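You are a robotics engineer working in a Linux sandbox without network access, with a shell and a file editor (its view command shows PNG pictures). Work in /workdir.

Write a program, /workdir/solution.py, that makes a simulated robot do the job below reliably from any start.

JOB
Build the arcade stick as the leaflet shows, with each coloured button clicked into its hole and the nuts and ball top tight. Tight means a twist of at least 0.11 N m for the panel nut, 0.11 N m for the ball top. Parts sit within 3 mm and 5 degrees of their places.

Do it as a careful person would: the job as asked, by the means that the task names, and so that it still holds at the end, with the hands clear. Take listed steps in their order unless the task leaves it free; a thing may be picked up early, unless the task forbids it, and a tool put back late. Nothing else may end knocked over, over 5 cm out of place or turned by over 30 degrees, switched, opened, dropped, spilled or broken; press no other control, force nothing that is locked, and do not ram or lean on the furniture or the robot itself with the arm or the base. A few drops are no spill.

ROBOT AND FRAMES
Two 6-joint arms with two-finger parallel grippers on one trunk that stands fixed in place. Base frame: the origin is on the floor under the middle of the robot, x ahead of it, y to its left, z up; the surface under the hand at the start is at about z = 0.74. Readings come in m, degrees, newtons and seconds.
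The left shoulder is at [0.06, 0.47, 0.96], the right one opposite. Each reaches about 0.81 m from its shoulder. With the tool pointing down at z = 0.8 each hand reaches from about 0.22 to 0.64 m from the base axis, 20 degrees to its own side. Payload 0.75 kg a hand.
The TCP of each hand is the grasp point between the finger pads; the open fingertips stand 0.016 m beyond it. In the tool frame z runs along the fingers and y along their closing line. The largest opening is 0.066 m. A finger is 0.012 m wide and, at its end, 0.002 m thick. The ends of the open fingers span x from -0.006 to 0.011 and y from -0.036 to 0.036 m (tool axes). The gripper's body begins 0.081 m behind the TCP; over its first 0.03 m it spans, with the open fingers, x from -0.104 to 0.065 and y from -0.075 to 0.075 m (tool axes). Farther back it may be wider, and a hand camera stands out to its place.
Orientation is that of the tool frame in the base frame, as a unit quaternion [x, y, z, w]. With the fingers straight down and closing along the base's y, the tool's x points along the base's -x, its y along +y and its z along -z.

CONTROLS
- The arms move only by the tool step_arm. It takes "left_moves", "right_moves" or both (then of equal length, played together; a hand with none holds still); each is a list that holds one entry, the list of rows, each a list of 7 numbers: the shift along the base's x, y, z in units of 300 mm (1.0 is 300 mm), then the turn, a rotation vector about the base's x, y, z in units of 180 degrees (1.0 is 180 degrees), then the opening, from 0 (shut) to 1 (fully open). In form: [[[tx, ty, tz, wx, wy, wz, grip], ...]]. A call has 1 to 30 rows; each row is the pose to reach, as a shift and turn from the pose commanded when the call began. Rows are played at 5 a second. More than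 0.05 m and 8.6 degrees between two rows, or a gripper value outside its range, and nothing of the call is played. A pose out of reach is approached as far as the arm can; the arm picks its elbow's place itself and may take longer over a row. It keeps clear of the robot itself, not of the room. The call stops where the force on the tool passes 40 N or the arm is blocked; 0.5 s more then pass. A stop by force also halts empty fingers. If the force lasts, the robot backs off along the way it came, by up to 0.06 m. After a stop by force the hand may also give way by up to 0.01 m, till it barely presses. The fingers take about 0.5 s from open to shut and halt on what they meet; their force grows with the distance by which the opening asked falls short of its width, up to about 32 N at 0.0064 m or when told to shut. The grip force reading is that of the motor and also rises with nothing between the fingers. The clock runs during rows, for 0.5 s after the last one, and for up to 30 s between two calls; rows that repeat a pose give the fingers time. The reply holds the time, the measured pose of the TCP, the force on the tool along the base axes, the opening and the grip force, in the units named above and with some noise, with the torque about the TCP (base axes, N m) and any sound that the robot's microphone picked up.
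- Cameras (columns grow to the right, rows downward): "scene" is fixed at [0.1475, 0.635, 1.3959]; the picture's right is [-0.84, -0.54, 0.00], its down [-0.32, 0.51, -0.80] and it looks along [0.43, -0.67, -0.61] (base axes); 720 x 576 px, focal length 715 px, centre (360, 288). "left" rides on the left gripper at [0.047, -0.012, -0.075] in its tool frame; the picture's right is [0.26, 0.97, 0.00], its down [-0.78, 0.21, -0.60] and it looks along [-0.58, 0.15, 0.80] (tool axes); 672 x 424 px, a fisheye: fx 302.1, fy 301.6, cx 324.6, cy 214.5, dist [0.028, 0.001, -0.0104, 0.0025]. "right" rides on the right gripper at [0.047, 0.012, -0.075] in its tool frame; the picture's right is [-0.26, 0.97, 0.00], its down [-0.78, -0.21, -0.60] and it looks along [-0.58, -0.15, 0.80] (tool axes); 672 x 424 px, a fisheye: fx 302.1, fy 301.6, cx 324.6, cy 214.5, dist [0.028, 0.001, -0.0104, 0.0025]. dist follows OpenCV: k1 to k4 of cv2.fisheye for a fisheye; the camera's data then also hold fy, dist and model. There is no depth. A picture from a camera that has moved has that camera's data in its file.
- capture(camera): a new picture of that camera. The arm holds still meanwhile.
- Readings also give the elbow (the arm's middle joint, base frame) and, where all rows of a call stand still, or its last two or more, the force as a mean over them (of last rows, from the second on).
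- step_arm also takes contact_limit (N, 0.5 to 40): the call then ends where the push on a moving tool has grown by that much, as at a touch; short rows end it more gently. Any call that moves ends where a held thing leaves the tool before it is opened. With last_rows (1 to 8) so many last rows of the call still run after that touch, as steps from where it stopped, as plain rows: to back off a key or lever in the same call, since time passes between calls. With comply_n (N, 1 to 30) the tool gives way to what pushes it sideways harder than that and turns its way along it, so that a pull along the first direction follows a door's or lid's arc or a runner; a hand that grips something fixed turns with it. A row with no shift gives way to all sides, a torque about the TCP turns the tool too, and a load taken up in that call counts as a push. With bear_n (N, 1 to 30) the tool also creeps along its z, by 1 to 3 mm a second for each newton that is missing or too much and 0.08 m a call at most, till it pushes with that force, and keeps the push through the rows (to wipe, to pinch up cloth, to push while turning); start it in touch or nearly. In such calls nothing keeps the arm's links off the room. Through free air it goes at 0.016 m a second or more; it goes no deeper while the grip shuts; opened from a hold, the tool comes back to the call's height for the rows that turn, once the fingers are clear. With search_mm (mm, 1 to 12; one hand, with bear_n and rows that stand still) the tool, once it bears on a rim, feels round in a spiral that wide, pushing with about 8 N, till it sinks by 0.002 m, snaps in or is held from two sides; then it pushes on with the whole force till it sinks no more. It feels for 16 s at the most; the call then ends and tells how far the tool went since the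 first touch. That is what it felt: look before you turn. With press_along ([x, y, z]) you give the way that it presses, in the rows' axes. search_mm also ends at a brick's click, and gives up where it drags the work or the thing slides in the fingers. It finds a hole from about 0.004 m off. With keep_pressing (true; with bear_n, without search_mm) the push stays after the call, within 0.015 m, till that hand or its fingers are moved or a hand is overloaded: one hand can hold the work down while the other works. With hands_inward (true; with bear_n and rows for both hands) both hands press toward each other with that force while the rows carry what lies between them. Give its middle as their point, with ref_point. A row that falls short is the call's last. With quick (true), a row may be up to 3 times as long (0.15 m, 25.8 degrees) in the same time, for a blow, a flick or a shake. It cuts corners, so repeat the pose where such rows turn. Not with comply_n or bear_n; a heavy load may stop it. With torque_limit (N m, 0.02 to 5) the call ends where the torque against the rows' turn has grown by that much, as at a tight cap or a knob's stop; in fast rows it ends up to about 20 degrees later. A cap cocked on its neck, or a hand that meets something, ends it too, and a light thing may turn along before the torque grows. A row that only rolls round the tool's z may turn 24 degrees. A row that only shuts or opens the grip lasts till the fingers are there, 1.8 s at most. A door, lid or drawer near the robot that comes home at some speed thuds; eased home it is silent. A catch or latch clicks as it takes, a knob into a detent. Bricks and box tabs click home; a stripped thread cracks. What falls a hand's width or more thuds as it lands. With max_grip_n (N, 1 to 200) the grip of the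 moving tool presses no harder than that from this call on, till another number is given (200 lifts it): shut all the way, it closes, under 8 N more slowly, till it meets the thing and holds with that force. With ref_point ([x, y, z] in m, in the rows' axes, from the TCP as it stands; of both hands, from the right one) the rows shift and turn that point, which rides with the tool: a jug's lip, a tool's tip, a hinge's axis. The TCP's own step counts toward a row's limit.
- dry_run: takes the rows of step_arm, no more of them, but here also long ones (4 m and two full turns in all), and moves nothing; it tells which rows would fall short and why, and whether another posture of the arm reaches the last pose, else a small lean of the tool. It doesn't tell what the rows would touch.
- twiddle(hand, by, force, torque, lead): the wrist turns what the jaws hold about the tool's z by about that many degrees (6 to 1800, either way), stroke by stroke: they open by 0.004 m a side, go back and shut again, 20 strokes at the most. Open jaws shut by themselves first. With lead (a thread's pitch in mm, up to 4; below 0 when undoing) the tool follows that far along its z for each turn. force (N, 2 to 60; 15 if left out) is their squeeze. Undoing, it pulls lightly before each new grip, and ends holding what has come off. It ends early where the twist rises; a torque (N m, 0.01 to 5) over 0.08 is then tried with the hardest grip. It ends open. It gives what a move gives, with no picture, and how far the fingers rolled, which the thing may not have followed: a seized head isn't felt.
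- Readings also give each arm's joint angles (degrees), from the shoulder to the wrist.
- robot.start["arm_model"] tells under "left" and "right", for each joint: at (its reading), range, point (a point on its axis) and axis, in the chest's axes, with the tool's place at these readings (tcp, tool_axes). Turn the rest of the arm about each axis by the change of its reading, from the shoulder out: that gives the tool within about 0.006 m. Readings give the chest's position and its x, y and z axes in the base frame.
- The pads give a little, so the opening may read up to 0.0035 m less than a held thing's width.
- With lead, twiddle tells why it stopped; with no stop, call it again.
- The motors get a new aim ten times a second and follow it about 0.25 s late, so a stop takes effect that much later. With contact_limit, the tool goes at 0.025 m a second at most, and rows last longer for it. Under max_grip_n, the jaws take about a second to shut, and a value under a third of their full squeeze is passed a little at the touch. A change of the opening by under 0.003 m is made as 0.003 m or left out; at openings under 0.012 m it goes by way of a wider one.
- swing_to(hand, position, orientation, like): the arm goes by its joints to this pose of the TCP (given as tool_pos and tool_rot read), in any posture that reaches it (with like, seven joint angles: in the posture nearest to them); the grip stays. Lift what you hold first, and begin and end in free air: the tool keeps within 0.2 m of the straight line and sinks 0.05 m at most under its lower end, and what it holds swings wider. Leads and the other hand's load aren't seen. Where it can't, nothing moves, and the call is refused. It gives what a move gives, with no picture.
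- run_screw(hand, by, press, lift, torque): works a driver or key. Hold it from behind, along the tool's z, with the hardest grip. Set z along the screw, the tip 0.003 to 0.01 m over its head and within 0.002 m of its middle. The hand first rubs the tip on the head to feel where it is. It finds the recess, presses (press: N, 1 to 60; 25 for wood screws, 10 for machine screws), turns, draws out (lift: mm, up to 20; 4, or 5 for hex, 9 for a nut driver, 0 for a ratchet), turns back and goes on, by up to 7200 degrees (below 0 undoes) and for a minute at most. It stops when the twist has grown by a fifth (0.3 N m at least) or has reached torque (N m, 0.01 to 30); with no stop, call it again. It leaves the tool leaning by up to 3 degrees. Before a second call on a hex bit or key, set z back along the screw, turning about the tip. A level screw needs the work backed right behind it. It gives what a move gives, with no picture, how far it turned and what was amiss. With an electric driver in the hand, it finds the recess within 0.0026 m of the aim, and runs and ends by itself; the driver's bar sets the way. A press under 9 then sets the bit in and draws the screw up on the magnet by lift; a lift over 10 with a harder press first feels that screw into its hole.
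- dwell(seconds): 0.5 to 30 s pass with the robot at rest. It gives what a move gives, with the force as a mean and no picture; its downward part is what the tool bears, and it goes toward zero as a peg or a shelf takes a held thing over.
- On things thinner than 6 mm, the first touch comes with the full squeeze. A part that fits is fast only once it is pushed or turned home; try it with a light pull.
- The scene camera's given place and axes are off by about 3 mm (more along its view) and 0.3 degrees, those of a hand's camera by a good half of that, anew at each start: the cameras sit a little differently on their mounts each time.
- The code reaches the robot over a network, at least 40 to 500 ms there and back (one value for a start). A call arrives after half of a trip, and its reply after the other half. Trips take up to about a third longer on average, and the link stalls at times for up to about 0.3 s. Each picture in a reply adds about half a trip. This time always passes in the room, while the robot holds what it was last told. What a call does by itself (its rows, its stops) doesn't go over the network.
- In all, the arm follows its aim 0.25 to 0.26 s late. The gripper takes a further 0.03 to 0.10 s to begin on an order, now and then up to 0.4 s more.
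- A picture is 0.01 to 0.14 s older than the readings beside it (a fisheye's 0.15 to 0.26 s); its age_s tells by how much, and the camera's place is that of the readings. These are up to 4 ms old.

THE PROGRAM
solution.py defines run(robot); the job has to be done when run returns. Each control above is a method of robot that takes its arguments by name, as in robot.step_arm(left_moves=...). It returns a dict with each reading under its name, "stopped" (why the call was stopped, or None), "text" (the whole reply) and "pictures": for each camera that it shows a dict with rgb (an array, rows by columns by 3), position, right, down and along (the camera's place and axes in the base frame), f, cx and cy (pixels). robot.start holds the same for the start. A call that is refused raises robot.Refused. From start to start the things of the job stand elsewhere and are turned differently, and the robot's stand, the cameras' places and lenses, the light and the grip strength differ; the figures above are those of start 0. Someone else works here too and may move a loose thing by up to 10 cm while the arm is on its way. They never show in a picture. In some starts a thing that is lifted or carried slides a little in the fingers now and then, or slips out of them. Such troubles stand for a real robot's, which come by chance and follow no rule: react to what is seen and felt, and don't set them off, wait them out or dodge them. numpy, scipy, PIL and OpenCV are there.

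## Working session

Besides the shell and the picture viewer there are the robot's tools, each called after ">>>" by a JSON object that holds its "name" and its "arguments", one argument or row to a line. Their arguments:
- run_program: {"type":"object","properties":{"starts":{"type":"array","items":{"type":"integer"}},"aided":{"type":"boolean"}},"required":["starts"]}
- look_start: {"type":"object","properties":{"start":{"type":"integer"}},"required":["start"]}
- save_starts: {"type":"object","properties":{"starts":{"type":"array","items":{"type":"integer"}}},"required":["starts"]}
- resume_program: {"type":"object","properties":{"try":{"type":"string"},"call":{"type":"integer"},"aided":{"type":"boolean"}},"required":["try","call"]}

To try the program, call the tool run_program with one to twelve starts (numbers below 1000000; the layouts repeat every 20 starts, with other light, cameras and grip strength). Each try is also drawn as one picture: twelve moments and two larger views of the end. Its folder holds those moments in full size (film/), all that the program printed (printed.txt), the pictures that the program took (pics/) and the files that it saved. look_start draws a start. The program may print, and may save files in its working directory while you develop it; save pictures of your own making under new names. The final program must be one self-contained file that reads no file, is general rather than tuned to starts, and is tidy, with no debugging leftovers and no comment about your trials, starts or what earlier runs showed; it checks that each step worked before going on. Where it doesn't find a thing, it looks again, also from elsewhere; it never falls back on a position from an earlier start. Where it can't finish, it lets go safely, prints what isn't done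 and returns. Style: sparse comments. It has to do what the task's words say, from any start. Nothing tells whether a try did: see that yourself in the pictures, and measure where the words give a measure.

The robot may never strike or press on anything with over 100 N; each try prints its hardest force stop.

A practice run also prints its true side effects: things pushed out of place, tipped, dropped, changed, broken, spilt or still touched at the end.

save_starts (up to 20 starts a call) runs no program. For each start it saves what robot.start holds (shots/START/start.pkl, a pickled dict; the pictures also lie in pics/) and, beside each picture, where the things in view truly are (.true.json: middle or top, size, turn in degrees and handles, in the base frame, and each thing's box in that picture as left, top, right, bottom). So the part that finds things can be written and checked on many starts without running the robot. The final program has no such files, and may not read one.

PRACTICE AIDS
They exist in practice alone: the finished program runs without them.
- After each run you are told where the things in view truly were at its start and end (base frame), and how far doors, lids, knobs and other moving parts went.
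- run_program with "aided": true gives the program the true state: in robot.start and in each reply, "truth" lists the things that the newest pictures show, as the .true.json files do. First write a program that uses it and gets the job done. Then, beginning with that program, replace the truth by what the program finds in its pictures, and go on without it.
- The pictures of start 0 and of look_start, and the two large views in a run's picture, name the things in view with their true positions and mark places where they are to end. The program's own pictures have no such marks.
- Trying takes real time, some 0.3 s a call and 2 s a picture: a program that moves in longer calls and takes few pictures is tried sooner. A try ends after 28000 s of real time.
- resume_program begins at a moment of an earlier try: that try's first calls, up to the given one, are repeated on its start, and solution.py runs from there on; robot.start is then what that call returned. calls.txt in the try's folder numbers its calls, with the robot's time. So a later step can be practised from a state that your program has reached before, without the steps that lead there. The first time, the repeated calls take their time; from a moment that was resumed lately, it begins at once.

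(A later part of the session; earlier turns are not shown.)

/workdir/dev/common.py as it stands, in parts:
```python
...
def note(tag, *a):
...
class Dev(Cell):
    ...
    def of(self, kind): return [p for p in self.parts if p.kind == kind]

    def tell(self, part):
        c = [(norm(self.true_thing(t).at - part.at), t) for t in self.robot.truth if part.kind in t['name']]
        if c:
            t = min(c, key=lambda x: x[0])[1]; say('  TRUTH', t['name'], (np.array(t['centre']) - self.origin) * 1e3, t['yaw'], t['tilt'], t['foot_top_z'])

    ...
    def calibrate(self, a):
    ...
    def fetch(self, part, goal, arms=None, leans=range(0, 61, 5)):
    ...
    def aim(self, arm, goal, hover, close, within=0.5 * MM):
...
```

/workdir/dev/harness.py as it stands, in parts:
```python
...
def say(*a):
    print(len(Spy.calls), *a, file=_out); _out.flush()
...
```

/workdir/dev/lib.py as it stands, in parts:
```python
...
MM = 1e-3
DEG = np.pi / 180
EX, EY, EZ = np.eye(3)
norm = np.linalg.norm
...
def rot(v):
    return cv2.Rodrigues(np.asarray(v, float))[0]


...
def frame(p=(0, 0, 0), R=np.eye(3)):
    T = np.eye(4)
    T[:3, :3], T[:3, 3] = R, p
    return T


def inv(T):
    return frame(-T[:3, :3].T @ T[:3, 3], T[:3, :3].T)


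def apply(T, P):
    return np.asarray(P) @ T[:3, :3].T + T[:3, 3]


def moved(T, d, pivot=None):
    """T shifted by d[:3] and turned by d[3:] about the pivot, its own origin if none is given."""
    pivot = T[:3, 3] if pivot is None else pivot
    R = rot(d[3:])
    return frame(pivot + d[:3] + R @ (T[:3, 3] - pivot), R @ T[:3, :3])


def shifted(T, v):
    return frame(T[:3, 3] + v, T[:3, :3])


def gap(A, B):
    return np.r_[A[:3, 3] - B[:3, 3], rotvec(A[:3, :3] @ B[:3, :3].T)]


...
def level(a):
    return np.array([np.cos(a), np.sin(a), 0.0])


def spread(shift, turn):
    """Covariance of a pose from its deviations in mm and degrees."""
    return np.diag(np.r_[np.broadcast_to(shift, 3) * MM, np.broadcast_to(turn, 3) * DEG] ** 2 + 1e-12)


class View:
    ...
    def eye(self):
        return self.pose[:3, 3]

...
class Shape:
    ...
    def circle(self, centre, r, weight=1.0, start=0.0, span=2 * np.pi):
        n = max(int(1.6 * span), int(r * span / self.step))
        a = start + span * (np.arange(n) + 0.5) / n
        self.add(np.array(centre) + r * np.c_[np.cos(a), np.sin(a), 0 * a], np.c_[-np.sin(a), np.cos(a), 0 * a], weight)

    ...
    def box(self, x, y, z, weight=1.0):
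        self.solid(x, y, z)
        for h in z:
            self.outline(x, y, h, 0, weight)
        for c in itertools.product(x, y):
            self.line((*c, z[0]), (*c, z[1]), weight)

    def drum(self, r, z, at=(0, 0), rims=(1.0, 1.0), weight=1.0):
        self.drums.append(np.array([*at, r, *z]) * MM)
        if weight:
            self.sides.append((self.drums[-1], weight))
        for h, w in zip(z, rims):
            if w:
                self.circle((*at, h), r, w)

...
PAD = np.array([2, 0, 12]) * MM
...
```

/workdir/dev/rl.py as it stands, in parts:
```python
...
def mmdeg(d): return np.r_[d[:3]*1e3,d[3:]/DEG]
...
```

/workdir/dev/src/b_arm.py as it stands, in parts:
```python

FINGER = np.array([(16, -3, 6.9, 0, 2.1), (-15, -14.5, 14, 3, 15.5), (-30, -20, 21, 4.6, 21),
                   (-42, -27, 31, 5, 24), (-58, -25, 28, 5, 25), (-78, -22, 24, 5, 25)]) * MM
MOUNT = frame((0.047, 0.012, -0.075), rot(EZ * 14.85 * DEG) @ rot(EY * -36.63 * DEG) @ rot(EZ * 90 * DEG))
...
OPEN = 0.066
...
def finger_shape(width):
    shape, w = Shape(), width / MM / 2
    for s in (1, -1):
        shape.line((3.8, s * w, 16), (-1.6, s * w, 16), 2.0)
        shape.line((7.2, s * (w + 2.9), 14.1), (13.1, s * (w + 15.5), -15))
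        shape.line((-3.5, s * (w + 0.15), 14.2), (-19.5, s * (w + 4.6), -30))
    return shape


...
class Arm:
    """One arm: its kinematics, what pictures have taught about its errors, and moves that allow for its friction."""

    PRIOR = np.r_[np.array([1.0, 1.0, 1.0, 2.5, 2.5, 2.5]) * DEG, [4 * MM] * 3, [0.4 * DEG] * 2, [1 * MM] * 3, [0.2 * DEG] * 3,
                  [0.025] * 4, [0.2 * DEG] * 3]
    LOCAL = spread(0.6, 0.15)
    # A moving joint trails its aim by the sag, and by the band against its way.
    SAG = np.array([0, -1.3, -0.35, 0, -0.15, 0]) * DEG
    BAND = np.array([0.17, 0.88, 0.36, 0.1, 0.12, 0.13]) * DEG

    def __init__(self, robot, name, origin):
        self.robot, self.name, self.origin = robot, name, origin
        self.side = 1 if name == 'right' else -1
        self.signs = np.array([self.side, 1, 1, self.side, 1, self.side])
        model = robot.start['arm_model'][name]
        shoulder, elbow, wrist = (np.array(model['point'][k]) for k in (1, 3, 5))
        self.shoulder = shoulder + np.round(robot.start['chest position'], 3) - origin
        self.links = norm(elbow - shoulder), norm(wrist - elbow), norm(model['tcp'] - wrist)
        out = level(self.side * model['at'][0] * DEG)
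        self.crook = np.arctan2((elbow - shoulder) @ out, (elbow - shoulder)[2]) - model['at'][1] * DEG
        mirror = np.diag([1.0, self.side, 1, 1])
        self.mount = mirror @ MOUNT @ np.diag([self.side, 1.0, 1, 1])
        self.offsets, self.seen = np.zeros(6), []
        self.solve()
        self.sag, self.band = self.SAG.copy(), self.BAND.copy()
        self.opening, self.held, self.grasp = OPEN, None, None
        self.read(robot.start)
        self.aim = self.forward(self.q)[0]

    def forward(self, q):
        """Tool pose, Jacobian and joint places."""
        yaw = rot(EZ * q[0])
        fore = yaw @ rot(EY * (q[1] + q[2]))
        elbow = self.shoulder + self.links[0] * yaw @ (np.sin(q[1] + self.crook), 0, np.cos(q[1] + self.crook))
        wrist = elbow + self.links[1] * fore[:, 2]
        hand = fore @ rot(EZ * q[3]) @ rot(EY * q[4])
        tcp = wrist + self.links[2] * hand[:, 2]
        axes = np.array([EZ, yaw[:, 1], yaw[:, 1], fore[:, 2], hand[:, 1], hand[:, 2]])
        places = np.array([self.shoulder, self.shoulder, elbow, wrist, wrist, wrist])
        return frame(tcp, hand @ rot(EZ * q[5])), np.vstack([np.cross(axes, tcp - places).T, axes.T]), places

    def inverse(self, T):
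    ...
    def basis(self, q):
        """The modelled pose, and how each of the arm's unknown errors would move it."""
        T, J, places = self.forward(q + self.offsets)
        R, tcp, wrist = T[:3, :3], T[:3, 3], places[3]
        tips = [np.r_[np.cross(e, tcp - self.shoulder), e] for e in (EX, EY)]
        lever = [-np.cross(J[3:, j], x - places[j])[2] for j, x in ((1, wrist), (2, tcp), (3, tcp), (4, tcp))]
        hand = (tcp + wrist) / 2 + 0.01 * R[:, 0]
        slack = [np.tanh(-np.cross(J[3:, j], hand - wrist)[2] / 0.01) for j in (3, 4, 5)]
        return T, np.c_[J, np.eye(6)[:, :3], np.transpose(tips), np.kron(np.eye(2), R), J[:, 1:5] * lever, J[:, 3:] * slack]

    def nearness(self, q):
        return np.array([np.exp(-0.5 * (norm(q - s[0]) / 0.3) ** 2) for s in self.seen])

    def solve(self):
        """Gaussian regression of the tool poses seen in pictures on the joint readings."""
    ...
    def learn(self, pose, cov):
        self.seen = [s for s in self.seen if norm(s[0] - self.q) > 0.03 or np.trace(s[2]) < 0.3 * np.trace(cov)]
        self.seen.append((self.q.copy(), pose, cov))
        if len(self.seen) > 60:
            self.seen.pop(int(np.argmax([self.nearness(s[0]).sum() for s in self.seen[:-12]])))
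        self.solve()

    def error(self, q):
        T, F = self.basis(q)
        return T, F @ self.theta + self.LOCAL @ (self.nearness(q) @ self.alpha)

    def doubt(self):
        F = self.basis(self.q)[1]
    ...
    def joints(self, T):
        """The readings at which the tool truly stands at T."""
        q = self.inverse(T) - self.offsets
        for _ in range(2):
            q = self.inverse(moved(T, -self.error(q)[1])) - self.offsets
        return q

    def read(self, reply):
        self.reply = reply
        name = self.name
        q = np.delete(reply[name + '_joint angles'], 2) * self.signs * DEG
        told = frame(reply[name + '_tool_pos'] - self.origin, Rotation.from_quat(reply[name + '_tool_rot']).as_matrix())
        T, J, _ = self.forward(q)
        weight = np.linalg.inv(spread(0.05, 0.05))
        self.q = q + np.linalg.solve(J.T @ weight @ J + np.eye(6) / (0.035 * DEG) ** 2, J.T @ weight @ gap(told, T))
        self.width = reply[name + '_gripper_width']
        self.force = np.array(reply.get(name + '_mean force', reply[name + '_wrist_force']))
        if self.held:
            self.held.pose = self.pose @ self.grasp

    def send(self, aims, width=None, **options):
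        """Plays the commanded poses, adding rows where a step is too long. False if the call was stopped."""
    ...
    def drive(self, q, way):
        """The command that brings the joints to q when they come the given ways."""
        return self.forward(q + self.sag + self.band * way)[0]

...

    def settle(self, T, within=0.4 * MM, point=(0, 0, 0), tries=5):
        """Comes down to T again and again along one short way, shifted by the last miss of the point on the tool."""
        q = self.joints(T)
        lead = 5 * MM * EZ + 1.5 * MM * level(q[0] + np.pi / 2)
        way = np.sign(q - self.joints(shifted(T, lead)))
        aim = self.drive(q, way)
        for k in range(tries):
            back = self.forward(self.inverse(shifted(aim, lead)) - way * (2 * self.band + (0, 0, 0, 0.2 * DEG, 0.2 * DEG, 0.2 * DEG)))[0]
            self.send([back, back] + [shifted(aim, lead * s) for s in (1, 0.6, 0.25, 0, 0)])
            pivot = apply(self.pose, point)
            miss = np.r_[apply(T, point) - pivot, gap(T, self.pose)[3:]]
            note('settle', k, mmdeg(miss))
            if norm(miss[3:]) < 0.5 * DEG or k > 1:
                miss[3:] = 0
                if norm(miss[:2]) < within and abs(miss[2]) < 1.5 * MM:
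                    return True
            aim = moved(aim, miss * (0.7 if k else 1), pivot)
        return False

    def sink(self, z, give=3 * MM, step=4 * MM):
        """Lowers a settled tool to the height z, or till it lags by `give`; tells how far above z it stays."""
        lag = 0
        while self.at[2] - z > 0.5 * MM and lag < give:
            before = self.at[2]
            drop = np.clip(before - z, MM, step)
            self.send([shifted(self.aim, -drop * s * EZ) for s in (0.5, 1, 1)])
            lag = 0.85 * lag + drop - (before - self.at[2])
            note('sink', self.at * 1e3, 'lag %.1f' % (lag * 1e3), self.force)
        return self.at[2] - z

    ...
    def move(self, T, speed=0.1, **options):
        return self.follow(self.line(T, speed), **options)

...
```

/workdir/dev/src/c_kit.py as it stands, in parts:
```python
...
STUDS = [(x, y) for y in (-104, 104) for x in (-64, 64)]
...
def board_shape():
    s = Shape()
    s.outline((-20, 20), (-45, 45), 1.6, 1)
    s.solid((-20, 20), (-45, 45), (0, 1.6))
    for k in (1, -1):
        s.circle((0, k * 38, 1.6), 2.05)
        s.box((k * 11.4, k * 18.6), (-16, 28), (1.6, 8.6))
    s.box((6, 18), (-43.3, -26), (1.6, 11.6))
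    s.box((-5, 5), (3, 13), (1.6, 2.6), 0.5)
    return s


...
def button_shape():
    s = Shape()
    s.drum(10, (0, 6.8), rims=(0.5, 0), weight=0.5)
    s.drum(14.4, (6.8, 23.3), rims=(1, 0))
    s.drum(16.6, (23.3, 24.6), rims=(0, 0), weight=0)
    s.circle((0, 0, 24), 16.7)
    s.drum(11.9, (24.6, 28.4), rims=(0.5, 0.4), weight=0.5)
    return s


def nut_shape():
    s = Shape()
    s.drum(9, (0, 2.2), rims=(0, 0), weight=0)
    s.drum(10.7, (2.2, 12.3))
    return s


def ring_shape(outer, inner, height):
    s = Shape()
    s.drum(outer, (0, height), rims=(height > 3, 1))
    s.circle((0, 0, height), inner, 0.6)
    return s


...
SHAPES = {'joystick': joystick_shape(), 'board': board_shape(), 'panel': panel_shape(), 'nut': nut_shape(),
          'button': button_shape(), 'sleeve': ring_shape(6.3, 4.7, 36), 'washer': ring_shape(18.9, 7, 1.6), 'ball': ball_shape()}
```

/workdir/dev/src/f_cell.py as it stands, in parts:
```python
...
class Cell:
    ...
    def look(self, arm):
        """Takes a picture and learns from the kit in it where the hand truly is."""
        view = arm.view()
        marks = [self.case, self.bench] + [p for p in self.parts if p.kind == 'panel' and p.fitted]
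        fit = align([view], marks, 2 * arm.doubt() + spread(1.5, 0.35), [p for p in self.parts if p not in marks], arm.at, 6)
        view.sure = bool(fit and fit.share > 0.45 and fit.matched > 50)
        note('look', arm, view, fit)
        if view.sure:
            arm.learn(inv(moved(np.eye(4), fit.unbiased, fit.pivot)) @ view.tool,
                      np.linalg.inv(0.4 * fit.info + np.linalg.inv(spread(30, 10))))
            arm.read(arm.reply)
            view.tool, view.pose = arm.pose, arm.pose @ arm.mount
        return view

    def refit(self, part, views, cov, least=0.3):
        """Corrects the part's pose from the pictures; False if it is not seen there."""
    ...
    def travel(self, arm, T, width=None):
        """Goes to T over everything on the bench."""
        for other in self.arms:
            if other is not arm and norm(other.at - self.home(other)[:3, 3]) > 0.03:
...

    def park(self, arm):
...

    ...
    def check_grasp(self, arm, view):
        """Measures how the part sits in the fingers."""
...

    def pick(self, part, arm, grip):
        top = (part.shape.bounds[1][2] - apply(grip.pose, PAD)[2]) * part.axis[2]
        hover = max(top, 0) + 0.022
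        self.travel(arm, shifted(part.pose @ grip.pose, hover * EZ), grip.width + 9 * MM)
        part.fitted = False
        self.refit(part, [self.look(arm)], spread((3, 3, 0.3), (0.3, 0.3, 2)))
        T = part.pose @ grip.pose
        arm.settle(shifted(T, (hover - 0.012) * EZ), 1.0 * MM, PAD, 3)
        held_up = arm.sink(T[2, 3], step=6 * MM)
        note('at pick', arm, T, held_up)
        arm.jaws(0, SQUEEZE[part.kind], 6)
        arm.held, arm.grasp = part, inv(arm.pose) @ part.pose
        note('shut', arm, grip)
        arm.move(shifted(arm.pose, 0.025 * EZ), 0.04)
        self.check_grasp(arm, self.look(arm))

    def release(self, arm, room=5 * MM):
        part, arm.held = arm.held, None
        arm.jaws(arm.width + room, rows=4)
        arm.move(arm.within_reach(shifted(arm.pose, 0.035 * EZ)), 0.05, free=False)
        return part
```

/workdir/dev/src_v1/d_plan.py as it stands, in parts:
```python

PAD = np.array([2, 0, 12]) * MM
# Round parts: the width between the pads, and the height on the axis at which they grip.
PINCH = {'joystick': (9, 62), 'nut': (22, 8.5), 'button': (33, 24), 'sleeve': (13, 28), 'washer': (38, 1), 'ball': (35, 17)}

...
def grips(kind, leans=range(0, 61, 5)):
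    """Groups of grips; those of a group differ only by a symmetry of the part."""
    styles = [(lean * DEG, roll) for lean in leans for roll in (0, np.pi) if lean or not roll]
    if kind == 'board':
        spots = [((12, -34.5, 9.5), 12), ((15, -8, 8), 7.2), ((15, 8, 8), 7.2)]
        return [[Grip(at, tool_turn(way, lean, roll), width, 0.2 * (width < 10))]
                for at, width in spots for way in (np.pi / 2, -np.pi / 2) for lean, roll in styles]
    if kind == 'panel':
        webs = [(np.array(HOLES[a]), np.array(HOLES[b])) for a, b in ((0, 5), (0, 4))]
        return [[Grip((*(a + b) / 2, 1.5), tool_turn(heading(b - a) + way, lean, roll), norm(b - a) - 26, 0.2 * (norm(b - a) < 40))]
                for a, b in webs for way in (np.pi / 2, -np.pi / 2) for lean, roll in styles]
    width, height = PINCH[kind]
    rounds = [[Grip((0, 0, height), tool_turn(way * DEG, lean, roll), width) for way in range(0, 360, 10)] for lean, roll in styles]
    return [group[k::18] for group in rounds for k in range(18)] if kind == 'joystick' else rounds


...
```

```bash
cd /workdir/dev; python3 - <<'E'
import re
p='src/b_arm.py'; s=open(p).read()
s=s.replace("""FINGER = np.array([(16, -3, 6.9, 0, 2.1), (-15, -14.5, 14, 3, 15.5), (-30, -20, 21, 4.6, 21),
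                   (-42, -27, 31, 5, 24), (-58, -25, 28, 5, 25), (-78, -22, 24, 5, 25)]) * MM""",
"""FINGER = np.array([(16, -1.5, 8.3, 0, 2.1), (-15, -13, 15.5, 3, 15.5), (-30, -18.5, 22.5, 4.6, 21),
                   (-42, -25.5, 32.5, 5, 24), (-58, -23.5, 29.5, 5, 25), (-78, -20.5, 25.5, 5, 25)]) * MM""")
s=s.replace("""(3.8, s * w, 16), (-1.6, s * w, 16)""","""(5.25, s * w, 16), (-0.15, s * w, 16)""")
s=s.replace("(7.2, s * (w + 2.9), 14.1), (13.1, s","(8.65, s * (w + 2.9), 14.1), (14.55, s").replace("(-3.5, s * (w + 0.15), 14.2), (-19.5, s","(-2.05, s * (w + 0.15), 14.2), (-18.05, s")
s=s.replace("""[0.2 * DEG] * 3,
                  [0.025] * 4, [0.2 * DEG] * 3]""","""[0.2 * DEG] * 3]""")
s=s.replace("""        T, J, places = self.forward(q + self.offsets)
        R, tcp, wrist = T[:3, :3], T[:3, 3], places[3]
        tips = [np.r_[np.cross(e, tcp - self.shoulder), e] for e in (EX, EY)]
        lever = [-np.cross(J[3:, j], x - places[j])[2] for j, x in ((1, wrist), (2, tcp), (3, tcp), (4, tcp))]
        hand = (tcp + wrist) / 2 + 0.01 * R[:, 0]
        slack = [np.tanh(-np.cross(J[3:, j], hand - wrist)[2] / 0.01) for j in (3, 4, 5)]
        return T, np.c_[J, np.eye(6)[:, :3], np.transpose(tips), np.kron(np.eye(2), R), J[:, 1:5] * lever, J[:, 3:] * slack]
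""","""        T, J = self.forward(q + self.offsets)
        tips = [np.r_[np.cross(e, T[:3, 3] - self.shoulder), e] for e in (EX, EY)]
        return T, np.c_[J, np.eye(6)[:, :3], np.transpose(tips), np.kron(np.eye(2), T[:3, :3])]
""")
s=s.replace('"""Tool pose, Jacobian and joint places."""','"""Tool pose and Jacobian."""').replace("axes.T]), places\n","axes.T])\n").replace("T, J, _ = self.forward(q)","T, J = self.forward(q)")
s=s.replace("""            self.seen.pop(int(np.argmax([self.nearness(s[0]).sum() for s in self.seen[:-12]])))
        self.solve()
""","""            self.seen.pop(int(np.argmax([self.nearness(s[0]).sum() for s in self.seen[:-12]])))
        self.solve()
        odd = [a @ np.linalg.solve(self.gain[6 * i:6 * i + 6, 6 * i:6 * i + 6], a) for i, a in enumerate(self.alpha)]
        if len(odd) > 4 and max(odd[:-1]) > max(30, odd[-1]):
            note('odd', np.argmax(odd[:-1]), max(odd[:-1]))
            self.seen.pop(int(np.argmax(odd[:-1])))
            self.solve()
""")
s=s.replace("(2 * self.band + (0, 0, 0, 0.2 * DEG, 0.2 * DEG, 0.2 * DEG))","(2 * self.band + np.array([0.05, 0.6, 0.15, 0.2, 0.2, 0.2]) * DEG)")
s=s.replace("""            if norm(miss[3:]) < 0.5 * DEG or k > 1:""","""            if norm(miss[:3]) > 12 * MM:
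                break
            if norm(miss[3:]) < 0.5 * DEG or k > 1:""")
open(p,'w').write(s)
p='src/c_kit.py'; s=open(p).read()
s=s.replace("(-16, 28), (1.6, 8.6))","(-16, 28), (1.6, 8.9))").replace("s.box((6, 18), (-43.3, -26), (1.6, 11.6))","s.box((6, 18), (-42, -26), (1.6, 11.7))")
s=s.replace("""    s.drum(10, (0, 6.8), rims=(0.5, 0), weight=0.5)
    s.drum(14.4, (6.8, 23.3), rims=(1, 0))
    s.drum(16.6, (23.3, 24.6), rims=(0, 0), weight=0)
    s.circle((0, 0, 24), 16.7)
    s.drum(11.9, (24.6, 28.4), rims=(0.5, 0.4), weight=0.5)""","""    s.drum(9.8, (0, 7.5), rims=(0.5, 0), weight=0.5)
    s.drum(14.3, (7.5, 24.2), rims=(1, 0))
    s.drum(16.5, (24.2, 26), rims=(0, 0), weight=0)
    s.circle((0, 0, 25), 16.65)
    s.drum(12.1, (26, 29.5), rims=(0.5, 0.4), weight=0.5)""")
s=s.replace("""    s.drum(9, (0, 2.2), rims=(0, 0), weight=0)
    s.drum(10.7, (2.2, 12.3))""","""    s.drum(9, (0, 2), rims=(0, 0), weight=0)
    s.drum(10.9, (2, 12.3))""").replace("ring_shape(6.3, 4.7, 36)","ring_shape(6.2, 4.7, 35.5)")
open(p,'w').write(s)
p='src/d_plan.py'; s=open(p).read()
s=s.replace("PAD = np.array([2, 0, 12]) * MM","PAD = np.array([3, 0, 12]) * MM").replace("((12, -34.5, 9.5), 12)","((12, -34, 9.5), 12)").replace("'button': (33, 24)","'button': (33, 25)")
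open(p,'w').write(s)
E
sed -i 's/fit.share > 0.45 and fit.matched > 50/fit.share > 0.5 and fit.matched > 50/' src/f_cell.py
cat > e7.py <<'E'


def press_in(d, arm, goal, bear=6, search=3):
    part = arm.held
    left = arm.sink((goal @ inv(arm.grasp))[2, 3] - 0.001, step=3 * MM)
    say('LEFT', left * 1e3)
    if left > 3 * MM:
        d.check_grasp(arm, d.look(arm)); say('  stuck: rel goal', mmdeg(gap(part.pose, goal))); d.tell(part)
        arm.send([arm.aim] * 3, bear_n=bear, search_mm=search, press_along=[0, 0, -1])
        say('  after search', mmdeg(gap(part.pose, goal)), arm.force)
    d.check_grasp(arm, d.look(arm)); say('  rel goal', mmdeg(gap(part.pose, goal))); d.tell(part)


def run(robot):
    d = Dev(robot)
    for a in d.arms: d.calibrate(a)
    for kind, goal, hover, close in (('joystick', frame((.002, .07, .758)), .034, .018), ('board', frame((-.048, -.030, .764)), .026, .012),
                                  ('panel', frame((0, 0, .8), rot(-EZ * np.pi / 2)), .06, .016)):
        p = d.of(kind)[0]
        arm, goal = d.fetch(p, goal); d.tell(p)
        T = d.aim(arm, goal, hover, close)
        press_in(d, arm, goal)
        d.release(arm)
        d.refit(p, [d.look(arm)], spread(2, 2)); say('  rel goal', mmdeg(gap(p.pose, goal))); d.tell(p)
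        p.fitted = True
    d.park(arm)
E
./mk.sh common.py e7.py
```

```text
(no output)
```

>>> {"name": "run_program", "arguments": {
  "starts": [2],
  "aided": true
}}

```text
start 2: the program ran to its end; ended at 366 s after 156 calls; force stops 0; side effects: none; picture: runs/016_start2/film.png
truly, at the start (base frame, m): encoder board middle [0.35, 0.08, 0.766], turned -90.0 degrees; joystick unit middle [0.306, -0.05, 0.794], turned 67.0 degrees; top panel middle [0.465, 0.228, 0.765], turned 0.0 degrees; shaft sleeve middle [0.504, -0.152, 0.768], turned -178.0 degrees; dust washer middle [0.333, -0.175, 0.761], turned -90.0 degrees; panel nut middle [0.385, -0.175, 0.756], turned 0.0 degrees; panel nut middle [0.397, -0.241, 0.756], turned -33.0 degrees; panel nut middle [0.439, -0.336, 0.756], turned -9.0 degrees; panel nut middle [0.394, -0.303, 0.756], turned -156.0 degrees; blue arcade button middle [0.554, -0.368, 0.755], turned -128.0 degrees; red arcade button middle [0.497, -0.358, 0.755], turned -70.0 degrees; yellow arcade button middle [0.511, -0.246, 0.765], turned -90.0 degrees; white arcade button middle [0.563, -0.246, 0.765], turned -90.0 degrees; white arcade button middle [0.459, -0.192, 0.765], turned -90.0 degrees; yellow arcade button middle [0.511, -0.192, 0.765], turned -90.0 degrees; blue arcade button middle [0.563, -0.192, 0.765], turned -90.0 degrees
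truly, at the end (base frame, m): encoder board middle [0.452, -0.04, 0.77], turned -90.0 degrees; joystick unit middle [0.506, 0.057, 0.816], turned 86.0 degrees; top panel middle [0.5, -0.011, 0.813], turned -90.0 degrees; shaft sleeve middle [0.504, -0.152, 0.768], turned -178.0 degrees; dust washer middle [0.333, -0.175, 0.761], turned -90.0 degrees; panel nut middle [0.385, -0.175, 0.756], turned 0.0 degrees; panel nut middle [0.397, -0.241, 0.756], turned -33.0 degrees; panel nut middle [0.439, -0.336, 0.756], turned -9.0 degrees; panel nut middle [0.394, -0.303, 0.756], turned -156.0 degrees; blue arcade button middle [0.554, -0.368, 0.755], turned -128.0 degrees; red arcade button middle [0.497, -0.358, 0.755], turned -70.0 degrees; yellow arcade button middle [0.511, -0.246, 0.765], turned -90.0 degrees; white arcade button middle [0.563, -0.246, 0.765], turned -90.0 degrees; white arcade button middle [0.459, -0.192, 0.765], turned -90.0 degrees; yellow arcade button middle [0.511, -0.192, 0.765], turned -90.0 degrees; blue arcade button middle [0.563, -0.192, 0.765], turned -90.0 degrees
```

```bash
cd /workdir/dev; cut -c1-260 ../runs/016_start2/out.txt | sed -n '12,200p'
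```

```text
52 look right [ -60.98 -120.    868.67] innov [ 0.21  0.31 -0.26 -0.1  -0.51  0.24] n 524 sh 0.60 sd [0.16 0.13 0.16] 
52 PLAN joystick left cost 0.21 lean 10
57 look left [-195.98  -41.15  872.91] innov [-0.   -0.96  0.63  0.08 -0.04 -0.03] n 402 sh 0.71 sd [0.19 0.53 0.33] 
57   refit joystick [ 0.18 -0.57 -0.31 -0.02  0.21 -0.02] n 231 sh 0.78 sd [0.08 0.07 0.22 0.22 0.2  0.16] -> [-193.98  -40.58  749.69]
58 settle 0 [-1.02 -1.54  0.19 -0.03  0.19  0.07]
59 settle 1 [ 0.01  1.13 -0.19 -0.07  0.16  0.11]
60 settle 2 [ 0.69 -0.8   2.01 -0.47 -0.17  0.1 ]
61 sink [-193.87  -41.15  853.25] lag 1.2 [-0.1 -1.6  1.7]
62 sink [-193.77  -41.24  847.56] lag 1.4 [ 1.2 -0.8  2. ]
63 sink [-194.14  -40.74  840.05] lag -0.4 [-0.9  2.1  1.2]
64 sink [-194.02  -41.08  836.14] lag 1.8 [ 1.4 -0.5  2.1]
65 sink [-194.18  -41.03  829.97] lag 1.3 [ 1.1 -1.2  2.1]
66 sink [-194.16  -41.27  823.28] lag 0.4 [0.9 0.2 1.1]
66   at pick err [-0.85  0.06 -0.75  0.33  0.12 -0.29] -0.0007466660910321332
67   shut width 8.3 of 9.0 20.1
69 look left [-193.06  -39.43  841.71] innov [-0.9   0.33  0.21 -0.21 -0.01 -0.07] n 302 sh 0.72 sd [0.21 0.62 0.26] 
69   refit joystick [ 0.73 -0.45  0.43 -1.63 -0.48 -0.18] n 220 sh 0.72 sd [0.07 0.07 0.21 0.47 0.37 0.13] -> [-193.36  -40.38  769.67]
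69   TRUTH joystick unit [-194.  -38.  813.] 67.0 0 [0.769, 0.858]
72 look left [  2.55  70.66 860.32] innov [-0.18 -0.01 -0.34 -0.02 -0.02  0.01] n 621 sh 0.79 sd [0.19 0.09 0.1 ] 
72   refit joystick [-0.29  0.41  0.93  1.15  0.56  0.58] n 224 sh 0.67 sd [0.07 0.06 0.19 0.36 0.38 0.13] -> [  1.02  72.98 788.95]
73 settle 0 [ 0.44 -1.55  1.47 -0.09 -0.21 -0.1 ]
74 look left [  2.05  70.83 847.68] innov [-0.01  0.24 -0.39 -0.02 -0.   -0.03] n 594 sh 0.78 sd [0.17 0.08 0.1 ] 
74   refit joystick [ 0.01  0.03  0.16 -0.02  0.17 -0.11] n 221 sh 0.69 sd [0.07 0.06 0.23 0.4  0.41 0.12] -> [  1.42  71.72 776.44]
75 settle 0 [ 0.29 -2.14  1.53 -0.28 -0.12  0.01]
76 settle 1 [ 0.06  1.51 -0.52  0.05 -0.09  0.05]
77 settle 2 [ 0.3  -0.47  0.43 -0.22 -0.35  0.  ]
78 settle 3 [-0.18 -0.7   0.18 -0.24 -0.27 -0.01]
79 settle 4 [ 0.58  0.7   1.89 -0.27 -0.31  0.03]
79   believed [  1.66  69.09 818.11] rel [-0.58 -0.7  16.11  0.27  0.31 -0.03]
80 look left [  1.94  68.32 845.1 ] innov [-0.01 -0.23 -0.05 -0.01 -0.06 -0.03] n 594 sh 0.78 sd [0.16 0.08 0.09] 
80   refit joystick [ 0.01 -0.07 -0.01  0.02 -0.08 -0.06] n 223 sh 0.67 sd [0.07 0.06 0.2  0.48 0.38 0.13] -> [  1.54  69.02 774.17]
80   TRUTH joystick unit [  1.  69. 817.] 89.0 1 [0.773, 0.862]
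81 sink [  2.16  67.62 843.66] lag 1.5 [ 2.1 -2.5  3.6]
82 sink [  3.18  67.39 843.3 ] lag 3.9 [ 3.  -2.   8.8]
82 LEFT 15.30652786125286
83 look left [  3.18  67.39 843.3 ] innov [-0.03  0.04  0.13 -0.05 -0.04 -0.02] n 644 sh 0.77 sd [0.16 0.08 0.09] 
83   refit joystick [-0.1   0.07  0.29 -1.45 -0.26 -0.52] n 224 sh 0.72 sd [0.07 0.05 0.2  0.33 0.39 0.11] -> [  3.31  66.9  772.78]
83   stuck: rel goal [ 1.31 -3.1  14.78 -1.48 -0.42 -0.63]
83   TRUTH joystick unit [  2.  68. 816.] 89.0 0 [0.772, 0.86]
84   after search [ 0.48 -7.77 11.87 -1.99 -0.42  0.31] [-0.94  1.35  6.19]
85 look left [  2.36  63.38 840.55] innov [-0.09  0.28  0.12 -0.02 -0.05 -0.01] n 677 sh 0.75 sd [0.16 0.07 0.09] 
85   refit joystick [ 0.48 -0.5   2.28  0.91 -0.22 -3.57] n 216 sh 0.60 sd [0.08 0.07 0.33 0.35 0.57 0.14] -> [  3.02  62.62 772.24]
85   rel goal [ 1.02 -7.38 14.24 -1.08 -0.58 -3.27]
85   TRUTH joystick unit [  2.  64. 816.] 86.0 2 [0.771, 0.861]
88 look left [  7.49  66.83 863.35] innov [-0.26 -0.01  0.23 -0.04 -0.12 -0.05] n 676 sh 0.78 sd [0.2  0.09 0.09] 
88   refit joystick [ 3.14  1.38  0.8   0.33  0.55 -1.36] n 248 sh 0.64 sd [0.08 0.06 0.23 0.25 0.3  0.16] -> [  5.72  64.24 773.04]
88   rel goal [ 3.72 -5.76 15.04 -0.78 -0.01 -4.62]
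88   TRUTH joystick unit [  5.  65. 816.] 86.0 0 [0.772, 0.86]
88 PLAN board right cost 0.45 lean 15
93 look right [-137.99   55.91  802.31] innov [-0.23 -0.25  0.51  0.16  0.03  0.09] n 313 sh 0.72 sd [0.11 0.22 0.07] 
93   refit board [ 0.1  -0.33  0.16 -0.13 -0.09 -0.56] n 210 sh 0.53 sd [0.09 0.21 0.24 0.19 0.26 0.17] -> [-149.89   89.66  760.16]
94 settle 0 [-0.17  1.92  1.    0.24 -0.26 -0.09]
95 settle 1 [-0.3  -0.85 -0.    0.33 -0.09 -0.15]
96 sink [-137.86   56.22  789.24] lag 0.9 [-0.7  0.2  1.3]
97 sink [-138.26   55.69  784.11] lag 1.6 [-0.3  1.9  0.7]
98 sink [-138.4    55.09  779.64] lag -1.1 [-1.5 -2.   2.5]
98   at pick err [-0.15 -0.3  -2.49 -0.35  0.18  0.14] -0.00248997971616316
99   shut width 11.1 of 12.0 20.2
101 look right [-138.36   54.28  801.84] innov [-0.16 -0.17 -0.12  0.02  0.07  0.06] n 251 sh 0.77 sd [0.13 0.3  0.07] 
101   refit board [ 0.06 -0.77  1.7   3.41 -1.3  -0.62] n 145 sh 0.48 sd [0.12 0.41 0.42 0.81 0.73 0.22] -> [-149.36   88.53  784.28]
101   TRUTH encoder board [-150.   88.  792.] -90.0 8 [0.78, 0.804]
104 look right [-34.28 -64.76 808.69] innov [ 0.35 -0.   -0.12 -0.13  0.03 -0.13] n 478 sh 0.62 sd [0.06 0.04 0.06] 
104   refit board [-0.23 -0.2   0.62  2.06 -0.22 -0.28] n 153 sh 0.59 sd [0.08 0.3  0.37 0.4  0.51 0.2 ] -> [-46.2  -31.78 790.15]
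105 settle 0 [ 0.94  0.4   0.26 -0.02 -0.1  -0.21]
106 look right [-36.23 -62.63 797.16] innov [-0.1   0.25 -0.12 -0.04 -0.06  0.1 ] n 464 sh 0.65 sd [0.05 0.03 0.05] 
106   refit board [-0.13 -0.06  0.8   1.11  0.11  0.21] n 151 sh 0.56 sd [0.09 0.28 0.47 0.62 0.54 0.23] -> [-49.15 -30.19 778.46]
107 settle 0 [ 0.86  0.46 -0.02  0.17 -0.14 -0.07]
108 settle 1 [-0.51 -0.3  -0.09 -0.18  0.27 -0.02]
109 settle 2 [ 0.83  1.09  0.9   0.29 -0.33 -0.08]
110 settle 3 [ 0.59  0.07  0.92  0.16 -0.34 -0.17]
111 settle 4 [-0.36 -0.49 -0.43  0.24  0.11 -0.15]
111   believed [-47.65 -29.49 782.28] rel [ 0.36  0.49 12.43 -0.24 -0.11  0.15]
112 look right [-35.06 -61.4  795.89] innov [ 0.04 -0.16 -0.11 -0.01 -0.02  0.02] n 468 sh 0.65 sd [0.05 0.03 0.05] 
112   refit board [ 0.05  0.18  0.46  0.95  0.05 -0.05] n 150 sh 0.54 sd [0.08 0.28 0.39 0.35 0.54 0.2 ] -> [-47.56 -29.35 776.83]
112   TRUTH encoder board [-48. -29. 783.] -89.0 2 [0.775, 0.79]
113 sink [-35.14 -61.79 791.84] lag -1.0 [-1.8 -1.6  1. ]
114 sink [-35.06 -61.8  789.33] lag -0.3 [-0.2 -0.8  3. ]
115 sink [-34.76 -62.01 787.14] lag 0.5 [-1.4 -1.7  2.6]
116 sink [-35.23 -62.24 784.41] lag 0.7 [-0.3  0.   3.1]
117 sink [-35.25 -62.17 783.81] lag 2.0 [-3.5 -2.4  6. ]
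118 sink [-35.15 -62.07 783.72] lag 3.1 [-4.8 -3.9  6.4]
118 LEFT 1.3495586983197638
119 look right [-35.15 -62.07 783.72] innov [ 0.04 -0.05  0.05  0.14 -0.03  0.05] n 422 sh 0.63 sd [0.05 0.04 0.05] 
119   refit board [-0.    0.47 -0.5   0.07 -0.12 -0.08] n 139 sh 0.44 sd [0.09 0.38 0.42 0.39 0.7  0.21] -> [-47.63 -29.43 764.32]
119   rel goal [ 0.37  0.57  0.32  0.88 -0.15 -0.01]
119   TRUTH encoder board [-48. -30. 771.] -89.0 2 [0.763, 0.778]
122 look right [-32.91 -61.86 817.42] innov [ 0.16 -0.07 -0.01 -0.05  0.03  0.01] n 540 sh 0.63 sd [0.07 0.04 0.06] 
122   refit board [-0.15 -0.47 -0.33 -1.3  -1.14  0.08] n 217 sh 0.59 sd [0.07 0.24 0.39 0.35 0.53 0.14] -> [-47.66 -30.03 763.99]
122   rel goal [ 0.34 -0.03 -0.01 -0.42 -1.29  0.07]
122   TRUTH encoder board [-48. -30. 770.] -90.0 0 [0.764, 0.776]
122 PLAN panel left cost 0.69 lean 20
127 look left [-28.72 243.77 797.38] BAD
127   refit panel [ 0.23  0.35  0.19 -0.14  0.05 -0.12] n 394 sh 0.85 sd [0.04 0.05 0.06 0.08 0.05 0.05] -> [-34.78 238.34 763.69]
128 settle 0 [-3.57 -0.9   3.9   0.09 -0.04 -0.19]
129 settle 1 [-0.37  0.89 -0.5   0.31  0.1  -0.29]
130 sink [-32.35 243.67 782.81] lag -0.7 [ 0.3 -1.3  1.6]
131 sink [-32.59 243.36 777.85] lag -0.2 [0.  1.1 2.1]
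131   at pick err [-0.06 -0.99  0.38 -0.3   0.05  0.08] 0.0003767648593928641
132   shut width 15.4 of 16.8 20.1
134 look left [-27.21 243.14 798.87] BAD
134   refit panel [ 0.21 -0.26  0.24  0.   -0.13  0.44] n 309 sh 0.79 sd [0.05 0.05 0.05 0.07 0.05 0.06] -> [-29.64 236.88 784.95]
134   TRUTH top panel [-30. 237. 787.] 1.0 0 [0.784, 0.789]
137 look left [  8.78  -1.75 866.61] BAD
137   refit panel [-0.05  0.04 -0.03  0.41 -0.33  0.11] n 306 sh 0.74 sd [0.05 0.05 0.05 0.05 0.08 0.06] -> [  2.46   0.9  852.69]
138 settle 0 [-5.4  -1.83  3.63  0.02  0.17 -0.37]
139 settle 1 [ 2.72  0.37  3.44 -0.24 -0.26 -0.29]
140 look left [  3.59  -2.92 828.5 ] innov [ 0.42  0.04 -0.1  -0.01 -0.04  0.1 ] n 34 sh 0.55 sd [1.4  1.74 1.46] BAD
140   refit panel [-0.07  0.06  0.26  2.24 -0.37 -0.04] n 290 sh 0.76 sd [0.05 0.05 0.06 0.05 0.08 0.06] -> [ -2.78  -0.25 814.82]
141 settle 0 [-6.31 -3.3   0.95  0.23  0.19 -0.23]
142 settle 1 [ 0.91  0.52  3.26 -0.23  0.11  0.  ]
143 settle 2 [ 0.83  0.31  2.66 -0.18  0.03 -0.04]
144 settle 3 [ 1.01  0.66 -0.72 -0.15 -0.16 -0.24]
145 settle 4 [ 0.09  0.42 -0.48 -0.15 -0.13  0.01]
145   believed [ -0.09  -0.42 817.98] rel [-0.09 -0.42 16.48  0.15  0.13 -0.01]
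146 look left [  6.33  -2.56 830.23] innov [ 0.37  0.02 -0.05 -0.01 -0.15  0.07] n 32 sh 0.56 sd [1.41 1.72 1.45] BAD
146   refit panel [-0.05  0.05 -0.43  0.31 -4.84  0.52] n 295 sh 0.77 sd [0.05 0.05 0.05 0.05 0.09 0.05] -> [ -0.02  -0.36 816.06]
146   TRUTH top panel [  0.  -1. 817.] -89.0 5 [0.808, 0.826]
147 sink [  6.55  -3.23 829.46] lag 2.2 [ 1.3 -1.1  6.9]
148 sink [  6.8   -3.54 828.98] lag 4.4 [ 1.3 -0.4  7.9]
148 LEFT 16.358946056772904
149 look left [  6.8   -3.54 828.98] innov [ 0.48 -0.02  0.03 -0.04 -0.09  0.09] n 36 sh 0.56 sd [1.36 1.72 1.45] BAD
149   refit panel [-0.05  0.06  0.44  1.08  2.03 -0.24] n 289 sh 0.77 sd [0.05 0.05 0.06 0.05 0.08 0.06] -> [  0.44  -1.29 815.2 ]
149   stuck: rel goal [ 0.44 -1.29 15.2   1.3  -3.02  0.02]
149   TRUTH top panel [  0.  -2. 816.] -90.0 3 [0.808, 0.825]
150   after search [-0.46  0.3  10.27  0.85 -3.34  0.61] [-0.32  0.75  5.9 ]
151 look left [  5.84  -1.78 824.1 ] innov [ 0.34  0.05 -0.05 -0.06 -0.12  0.07] n 36 sh 0.55 sd [1.3  1.6  1.12] BAD
151   refit panel [-0.16  0.16  1.24  4.32  2.92 -0.21] n 269 sh 0.74 sd [0.05 0.05 0.06 0.05 0.08 0.06] -> [ -0.7    0.57 811.52]
151   rel goal [-0.7   0.57 11.52  5.18 -0.44  0.26]
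151   TRUTH top panel [ -1.  -0. 813.] -90.0 5 [0.8, 0.826]
154 look left [ 10.63   7.8  853.56] innov [ 0.24 -0.1  -0.33  0.09 -0.02  0.11] n 45 sh 0.57 sd [0.74 1.49 0.83] BAD
154   refit panel [ 1.48 -0.75 -0.09  0.01  0.35 -0.48] n 379 sh 0.77 sd [0.06 0.05 0.06 0.06 0.11 0.06] -> [  0.77  -0.18 811.43]
154   rel goal [ 0.77 -0.18 11.43  5.2  -0.12 -0.23]
154   TRUTH top panel [  0.  -1. 813.] -90.0 5 [0.8, 0.825]
```

```bash
cd /workdir/dev; python3 - <<'E'
p='src/b_arm.py'; s=open(p).read()
a=s.index("    def settle("); b=s.index("    def sink(")
s=s[:a]+'''    def settle(self, T, within=0.4 * MM, points=((0, 0, 0),), tries=5):
        """Comes down to T again and again along one short way, trimmed by the misses, till the points on the tool are there."""
        q = self.joints(T)
        lead = 5 * MM * EZ + 1.5 * MM * level(q[0] + np.pi / 2)
        way = np.sign(q - self.joints(shifted(T, lead)))
        if norm(q - self.trimmed_at) > 0.08:
            self.trim, self.trims = np.zeros(6), 0
        self.trimmed_at = q
        for k in range(tries):
            aim = moved(self.drive(q, way), self.trim)
            back = self.forward(self.inverse(shifted(aim, lead)) - way * (2 * self.band + self.EXTRA))[0]
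            self.send([back, back] + [shifted(aim, lead * s) for s in (1, 0.6, 0.25, 0, 0)])
            miss, off = gap(T, self.pose), apply(T, points) - apply(self.pose, points)
            note('settle', k, mmdeg(miss), off.mean(0) * 1e3)
            if norm(miss[:3]) > 12 * MM:
                break
            self.trims += 1
            self.trim = self.trim + miss * max(0.3, 1 / self.trims)
            if norm(off[:, :2], axis=1).max() < within and abs(miss[2]) < 1.5 * MM and norm(miss[3:]) < 1 * DEG:
                return True
        return False

'''+s[b:]
s=s.replace("""    BAND = np.array([0.17, 0.88, 0.36, 0.1, 0.12, 0.13]) * DEG
""","""    BAND = np.array([0.17, 0.88, 0.36, 0.1, 0.12, 0.13]) * DEG
    EXTRA = np.array([0.05, 0.6, 0.15, 0.2, 0.2, 0.2]) * DEG
""").replace("""        self.opening, self.held, self.grasp = OPEN, None, None
""","""        self.opening, self.held, self.grasp = OPEN, None, None
        self.trim, self.trims, self.trimmed_at = np.zeros(6), 0, np.zeros(6)
""")
open(p,'w').write(s)
p='src/f_cell.py'; s=open(p).read()
s=s.replace("1.0 * MM, PAD, 3)","1.0 * MM, [PAD], 3)")
s=s.replace('''    def release(''','''    def seat(self, arm, goal, mouth, within, points):
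        """Lowers the held part into a close fit that begins `mouth` above its goal; the points on it have to match."""
        part, blocked = arm.held, 0
        for k in range(24):
            aim = shifted(goal, 0.4 * MM * np.sqrt(max(blocked - 1, 0)) * level(2.4 * blocked))
            arm.settle(shifted(aim @ inv(arm.grasp), (mouth + 3 * MM) * EZ), within, apply(arm.grasp, points), 8)
            self.check_grasp(arm, self.look(arm))
            off = norm((apply(part.pose, points) - apply(aim, points))[:, :2], axis=1).max()
            note('seat', k, 'off %.2f' % (off * 1e3), mmdeg(gap(part.pose, goal)))
            if off > 1.5 * within and k % 3 < 2:
                continue
            left = arm.sink((goal @ inv(arm.grasp))[2, 3] - MM, step=3 * MM)
            note('sunk', left * 1e3, mmdeg(gap(part.pose, goal)))
            if left < 0.5 * mouth:
                return True
            blocked += 1
        return False

    def release(''')
open(p,'w').write(s)
E
cat > e7.py <<'E'


def three(d):
    for kind, goal, hover, mouth, within, pts in (('joystick', frame((.002, .07, .758)), .034, .014, .45, [(-22, -22, 0), (22, 22, 0), (22, -22, 0), (-22, 22, 0)]),
                                  ('board', frame((-.048, -.030, .764)), .026, .008, .7, [(0, 38, 0), (0, -38, 0)]),
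                                  ('panel', frame((0, 0, .8), rot(-EZ * np.pi / 2)), .06, .012, .8, [(y, x, 0) for x, y in STUDS])):
        p = d.of(kind)[0]
        arm, goal = d.fetch(p, goal); d.tell(p)
        d.travel(arm, shifted(goal @ inv(arm.grasp), hover * EZ))
        d.check_grasp(arm, d.look(arm))
        arm.move(shifted(goal @ inv(arm.grasp), (mouth + .007) * EZ), .04)
        d.check_grasp(arm, d.look(arm))
        say('SEATED', d.seat(arm, goal, mouth, within * MM, np.array(pts) * MM))
        d.check_grasp(arm, d.look(arm)); say('  rel goal', mmdeg(gap(p.pose, goal))); d.tell(p)
        d.release(arm)
        d.refit(p, [d.look(arm)], spread(2, 2)); say('  END rel goal', mmdeg(gap(p.pose, goal))); d.tell(p)
        p.fitted = True
E
cat > r1.py <<'E'

def run(robot):
    d = Dev(robot)
    for a in d.arms: d.calibrate(a)
    three(d)
E
./mk.sh common.py e7.py r1.py
```

```text
(no output)
```

>>> {"name": "run_program", "arguments": {
  "starts": [2,7],
  "aided": true
}}

```text
start 2: the program ran to its end; ended at 414 s after 198 calls; force stops 0; side effects: none; picture: runs/017_start2/film.png
truly, at the start (base frame, m): encoder board middle [0.35, 0.08, 0.766], turned -90.0 degrees; joystick unit middle [0.306, -0.05, 0.794], turned 67.0 degrees; top panel middle [0.465, 0.228, 0.765], turned 0.0 degrees; shaft sleeve middle [0.504, -0.152, 0.768], turned -178.0 degrees; dust washer middle [0.333, -0.175, 0.761], turned -90.0 degrees; panel nut middle [0.385, -0.175, 0.756], turned 0.0 degrees; panel nut middle [0.397, -0.241, 0.756], turned -33.0 degrees; panel nut middle [0.439, -0.336, 0.756], turned -9.0 degrees; panel nut middle [0.394, -0.303, 0.756], turned -156.0 degrees; blue arcade button middle [0.554, -0.368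, 0.755], turned -128.0 degrees; red arcade button middle [0.497, -0.358, 0.755], turned -70.0 degrees; yellow arcade button middle [0.511, -0.246, 0.765], turned -90.0 degrees; white arcade button middle [0.563, -0.246, 0.765], turned -90.0 degrees; white arcade button middle [0.459, -0.192, 0.765], turned -90.0 degrees; yellow arcade button middle [0.511, -0.192, 0.765], turned -90.0 degrees; blue arcade button middle [0.563, -0.192, 0.765], turned -90.0 degrees
truly, at the end (base frame, m): joystick unit middle [0.503, 0.059, 0.801], turned 90.0 degrees; top panel middle [0.5, -0.01, 0.801], turned -90.0 degrees; dust washer middle [0.333, -0.175, 0.761], turned -90.0 degrees; panel nut middle [0.385, -0.175, 0.756], turned 0.0 degrees; panel nut middle [0.397, -0.241, 0.756], turned -33.0 degrees; panel nut middle [0.439, -0.336, 0.756], turned -9.0 degrees; panel nut middle [0.394, -0.303, 0.756], turned -156.0 degrees; blue arcade button middle [0.554, -0.368, 0.755], turned -128.0 degrees; red arcade button middle [0.497, -0.358, 0.755], turned -70.0 degrees; yellow arcade button middle [0.511, -0.246, 0.765], turned -90.0 degrees; white arcade button middle [0.459, -0.192, 0.765], turned -90.0 degrees; yellow arcade button middle [0.511, -0.192, 0.765], turned -90.0 degrees; red arcade button middle [0.419, -0.391, 0.755], turned -149.0 degrees; ball top middle [0.331, -0.326, 0.766], turned 113.0 degrees; arcade stick case middle [0.5, -0.01, 0.78], turned -90.0 degrees; stick kit board middle [0.445, -0.01, 0.752], turned -90.0 degrees

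start 7: the program ran to its end; ended at 293 s after 160 calls; force stops 0; side effects: none; picture: runs/017_start7/film.png
truly, at the start (base frame, m): encoder board middle [0.3, 0.08, 0.766], turned -90.0 degrees; joystick unit middle [0.259, -0.077, 0.794], turned -45.0 degrees; top panel middle [0.415, 0.228, 0.765], turned 0.0 degrees; shaft sleeve middle [0.38, -0.149, 0.768], turned 173.0 degrees; dust washer middle [0.283, -0.175, 0.761], turned -90.0 degrees; panel nut middle [0.347, -0.156, 0.756], turned -90.0 degrees; panel nut middle [0.498, -0.347, 0.752], turned 23.0 degrees; panel nut middle [0.333, -0.106, 0.756], turned -118.0 degrees; panel nut middle [0.316, -0.31, 0.756], turned -53.0 degrees; blue arcade button middle [0.377, -0.353, 0.757], turned -4.0 degrees; red arcade button middle [0.409, -0.246, 0.765], turned -90.0 degrees; yellow arcade button middle [0.461, -0.246, 0.765], turned -90.0 degrees; white arcade button middle [0.513, -0.246, 0.765], turned -90.0 degrees; white arcade button middle [0.409, -0.192, 0.765], turned -90.0 degrees; yellow arcade button middle [0.461, -0.192, 0.765], turned -90.0 degrees; blue arcade button middle [0.315, -0.24, 0.765], turned -125.0 degrees
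truly, at the end (base frame, m): joystick unit middle [0.452, 0.06, 0.801], turned -90.0 degrees; top panel middle [0.45, -0.011, 0.801], turned -90.0 degrees; shaft sleeve middle [0.38, -0.149, 0.768], turned 173.0 degrees; dust washer middle [0.283, -0.175, 0.761], turned -90.0 degrees; panel nut middle [0.347, -0.156, 0.756], turned -90.0 degrees; panel nut middle [0.498, -0.347, 0.752], turned 24.0 degrees; panel nut middle [0.333, -0.106, 0.756], turned -118.0 degrees; panel nut middle [0.316, -0.31, 0.756], turned -53.0 degrees; blue arcade button middle [0.377, -0.354, 0.756], turned -4.0 degrees; red arcade button middle [0.409, -0.246, 0.765], turned -90.0 degrees; yellow arcade button middle [0.461, -0.246, 0.765], turned -90.0 degrees; white arcade button middle [0.513, -0.246, 0.765], turned -90.0 degrees; white arcade button middle [0.409, -0.192, 0.765], turned -90.0 degrees; yellow arcade button middle [0.461, -0.192, 0.765], turned -90.0 degrees; blue arcade button middle [0.315, -0.24, 0.765], turned -124.0 degrees; red arcade button middle [0.446, -0.37, 0.755], turned -26.0 degrees
```

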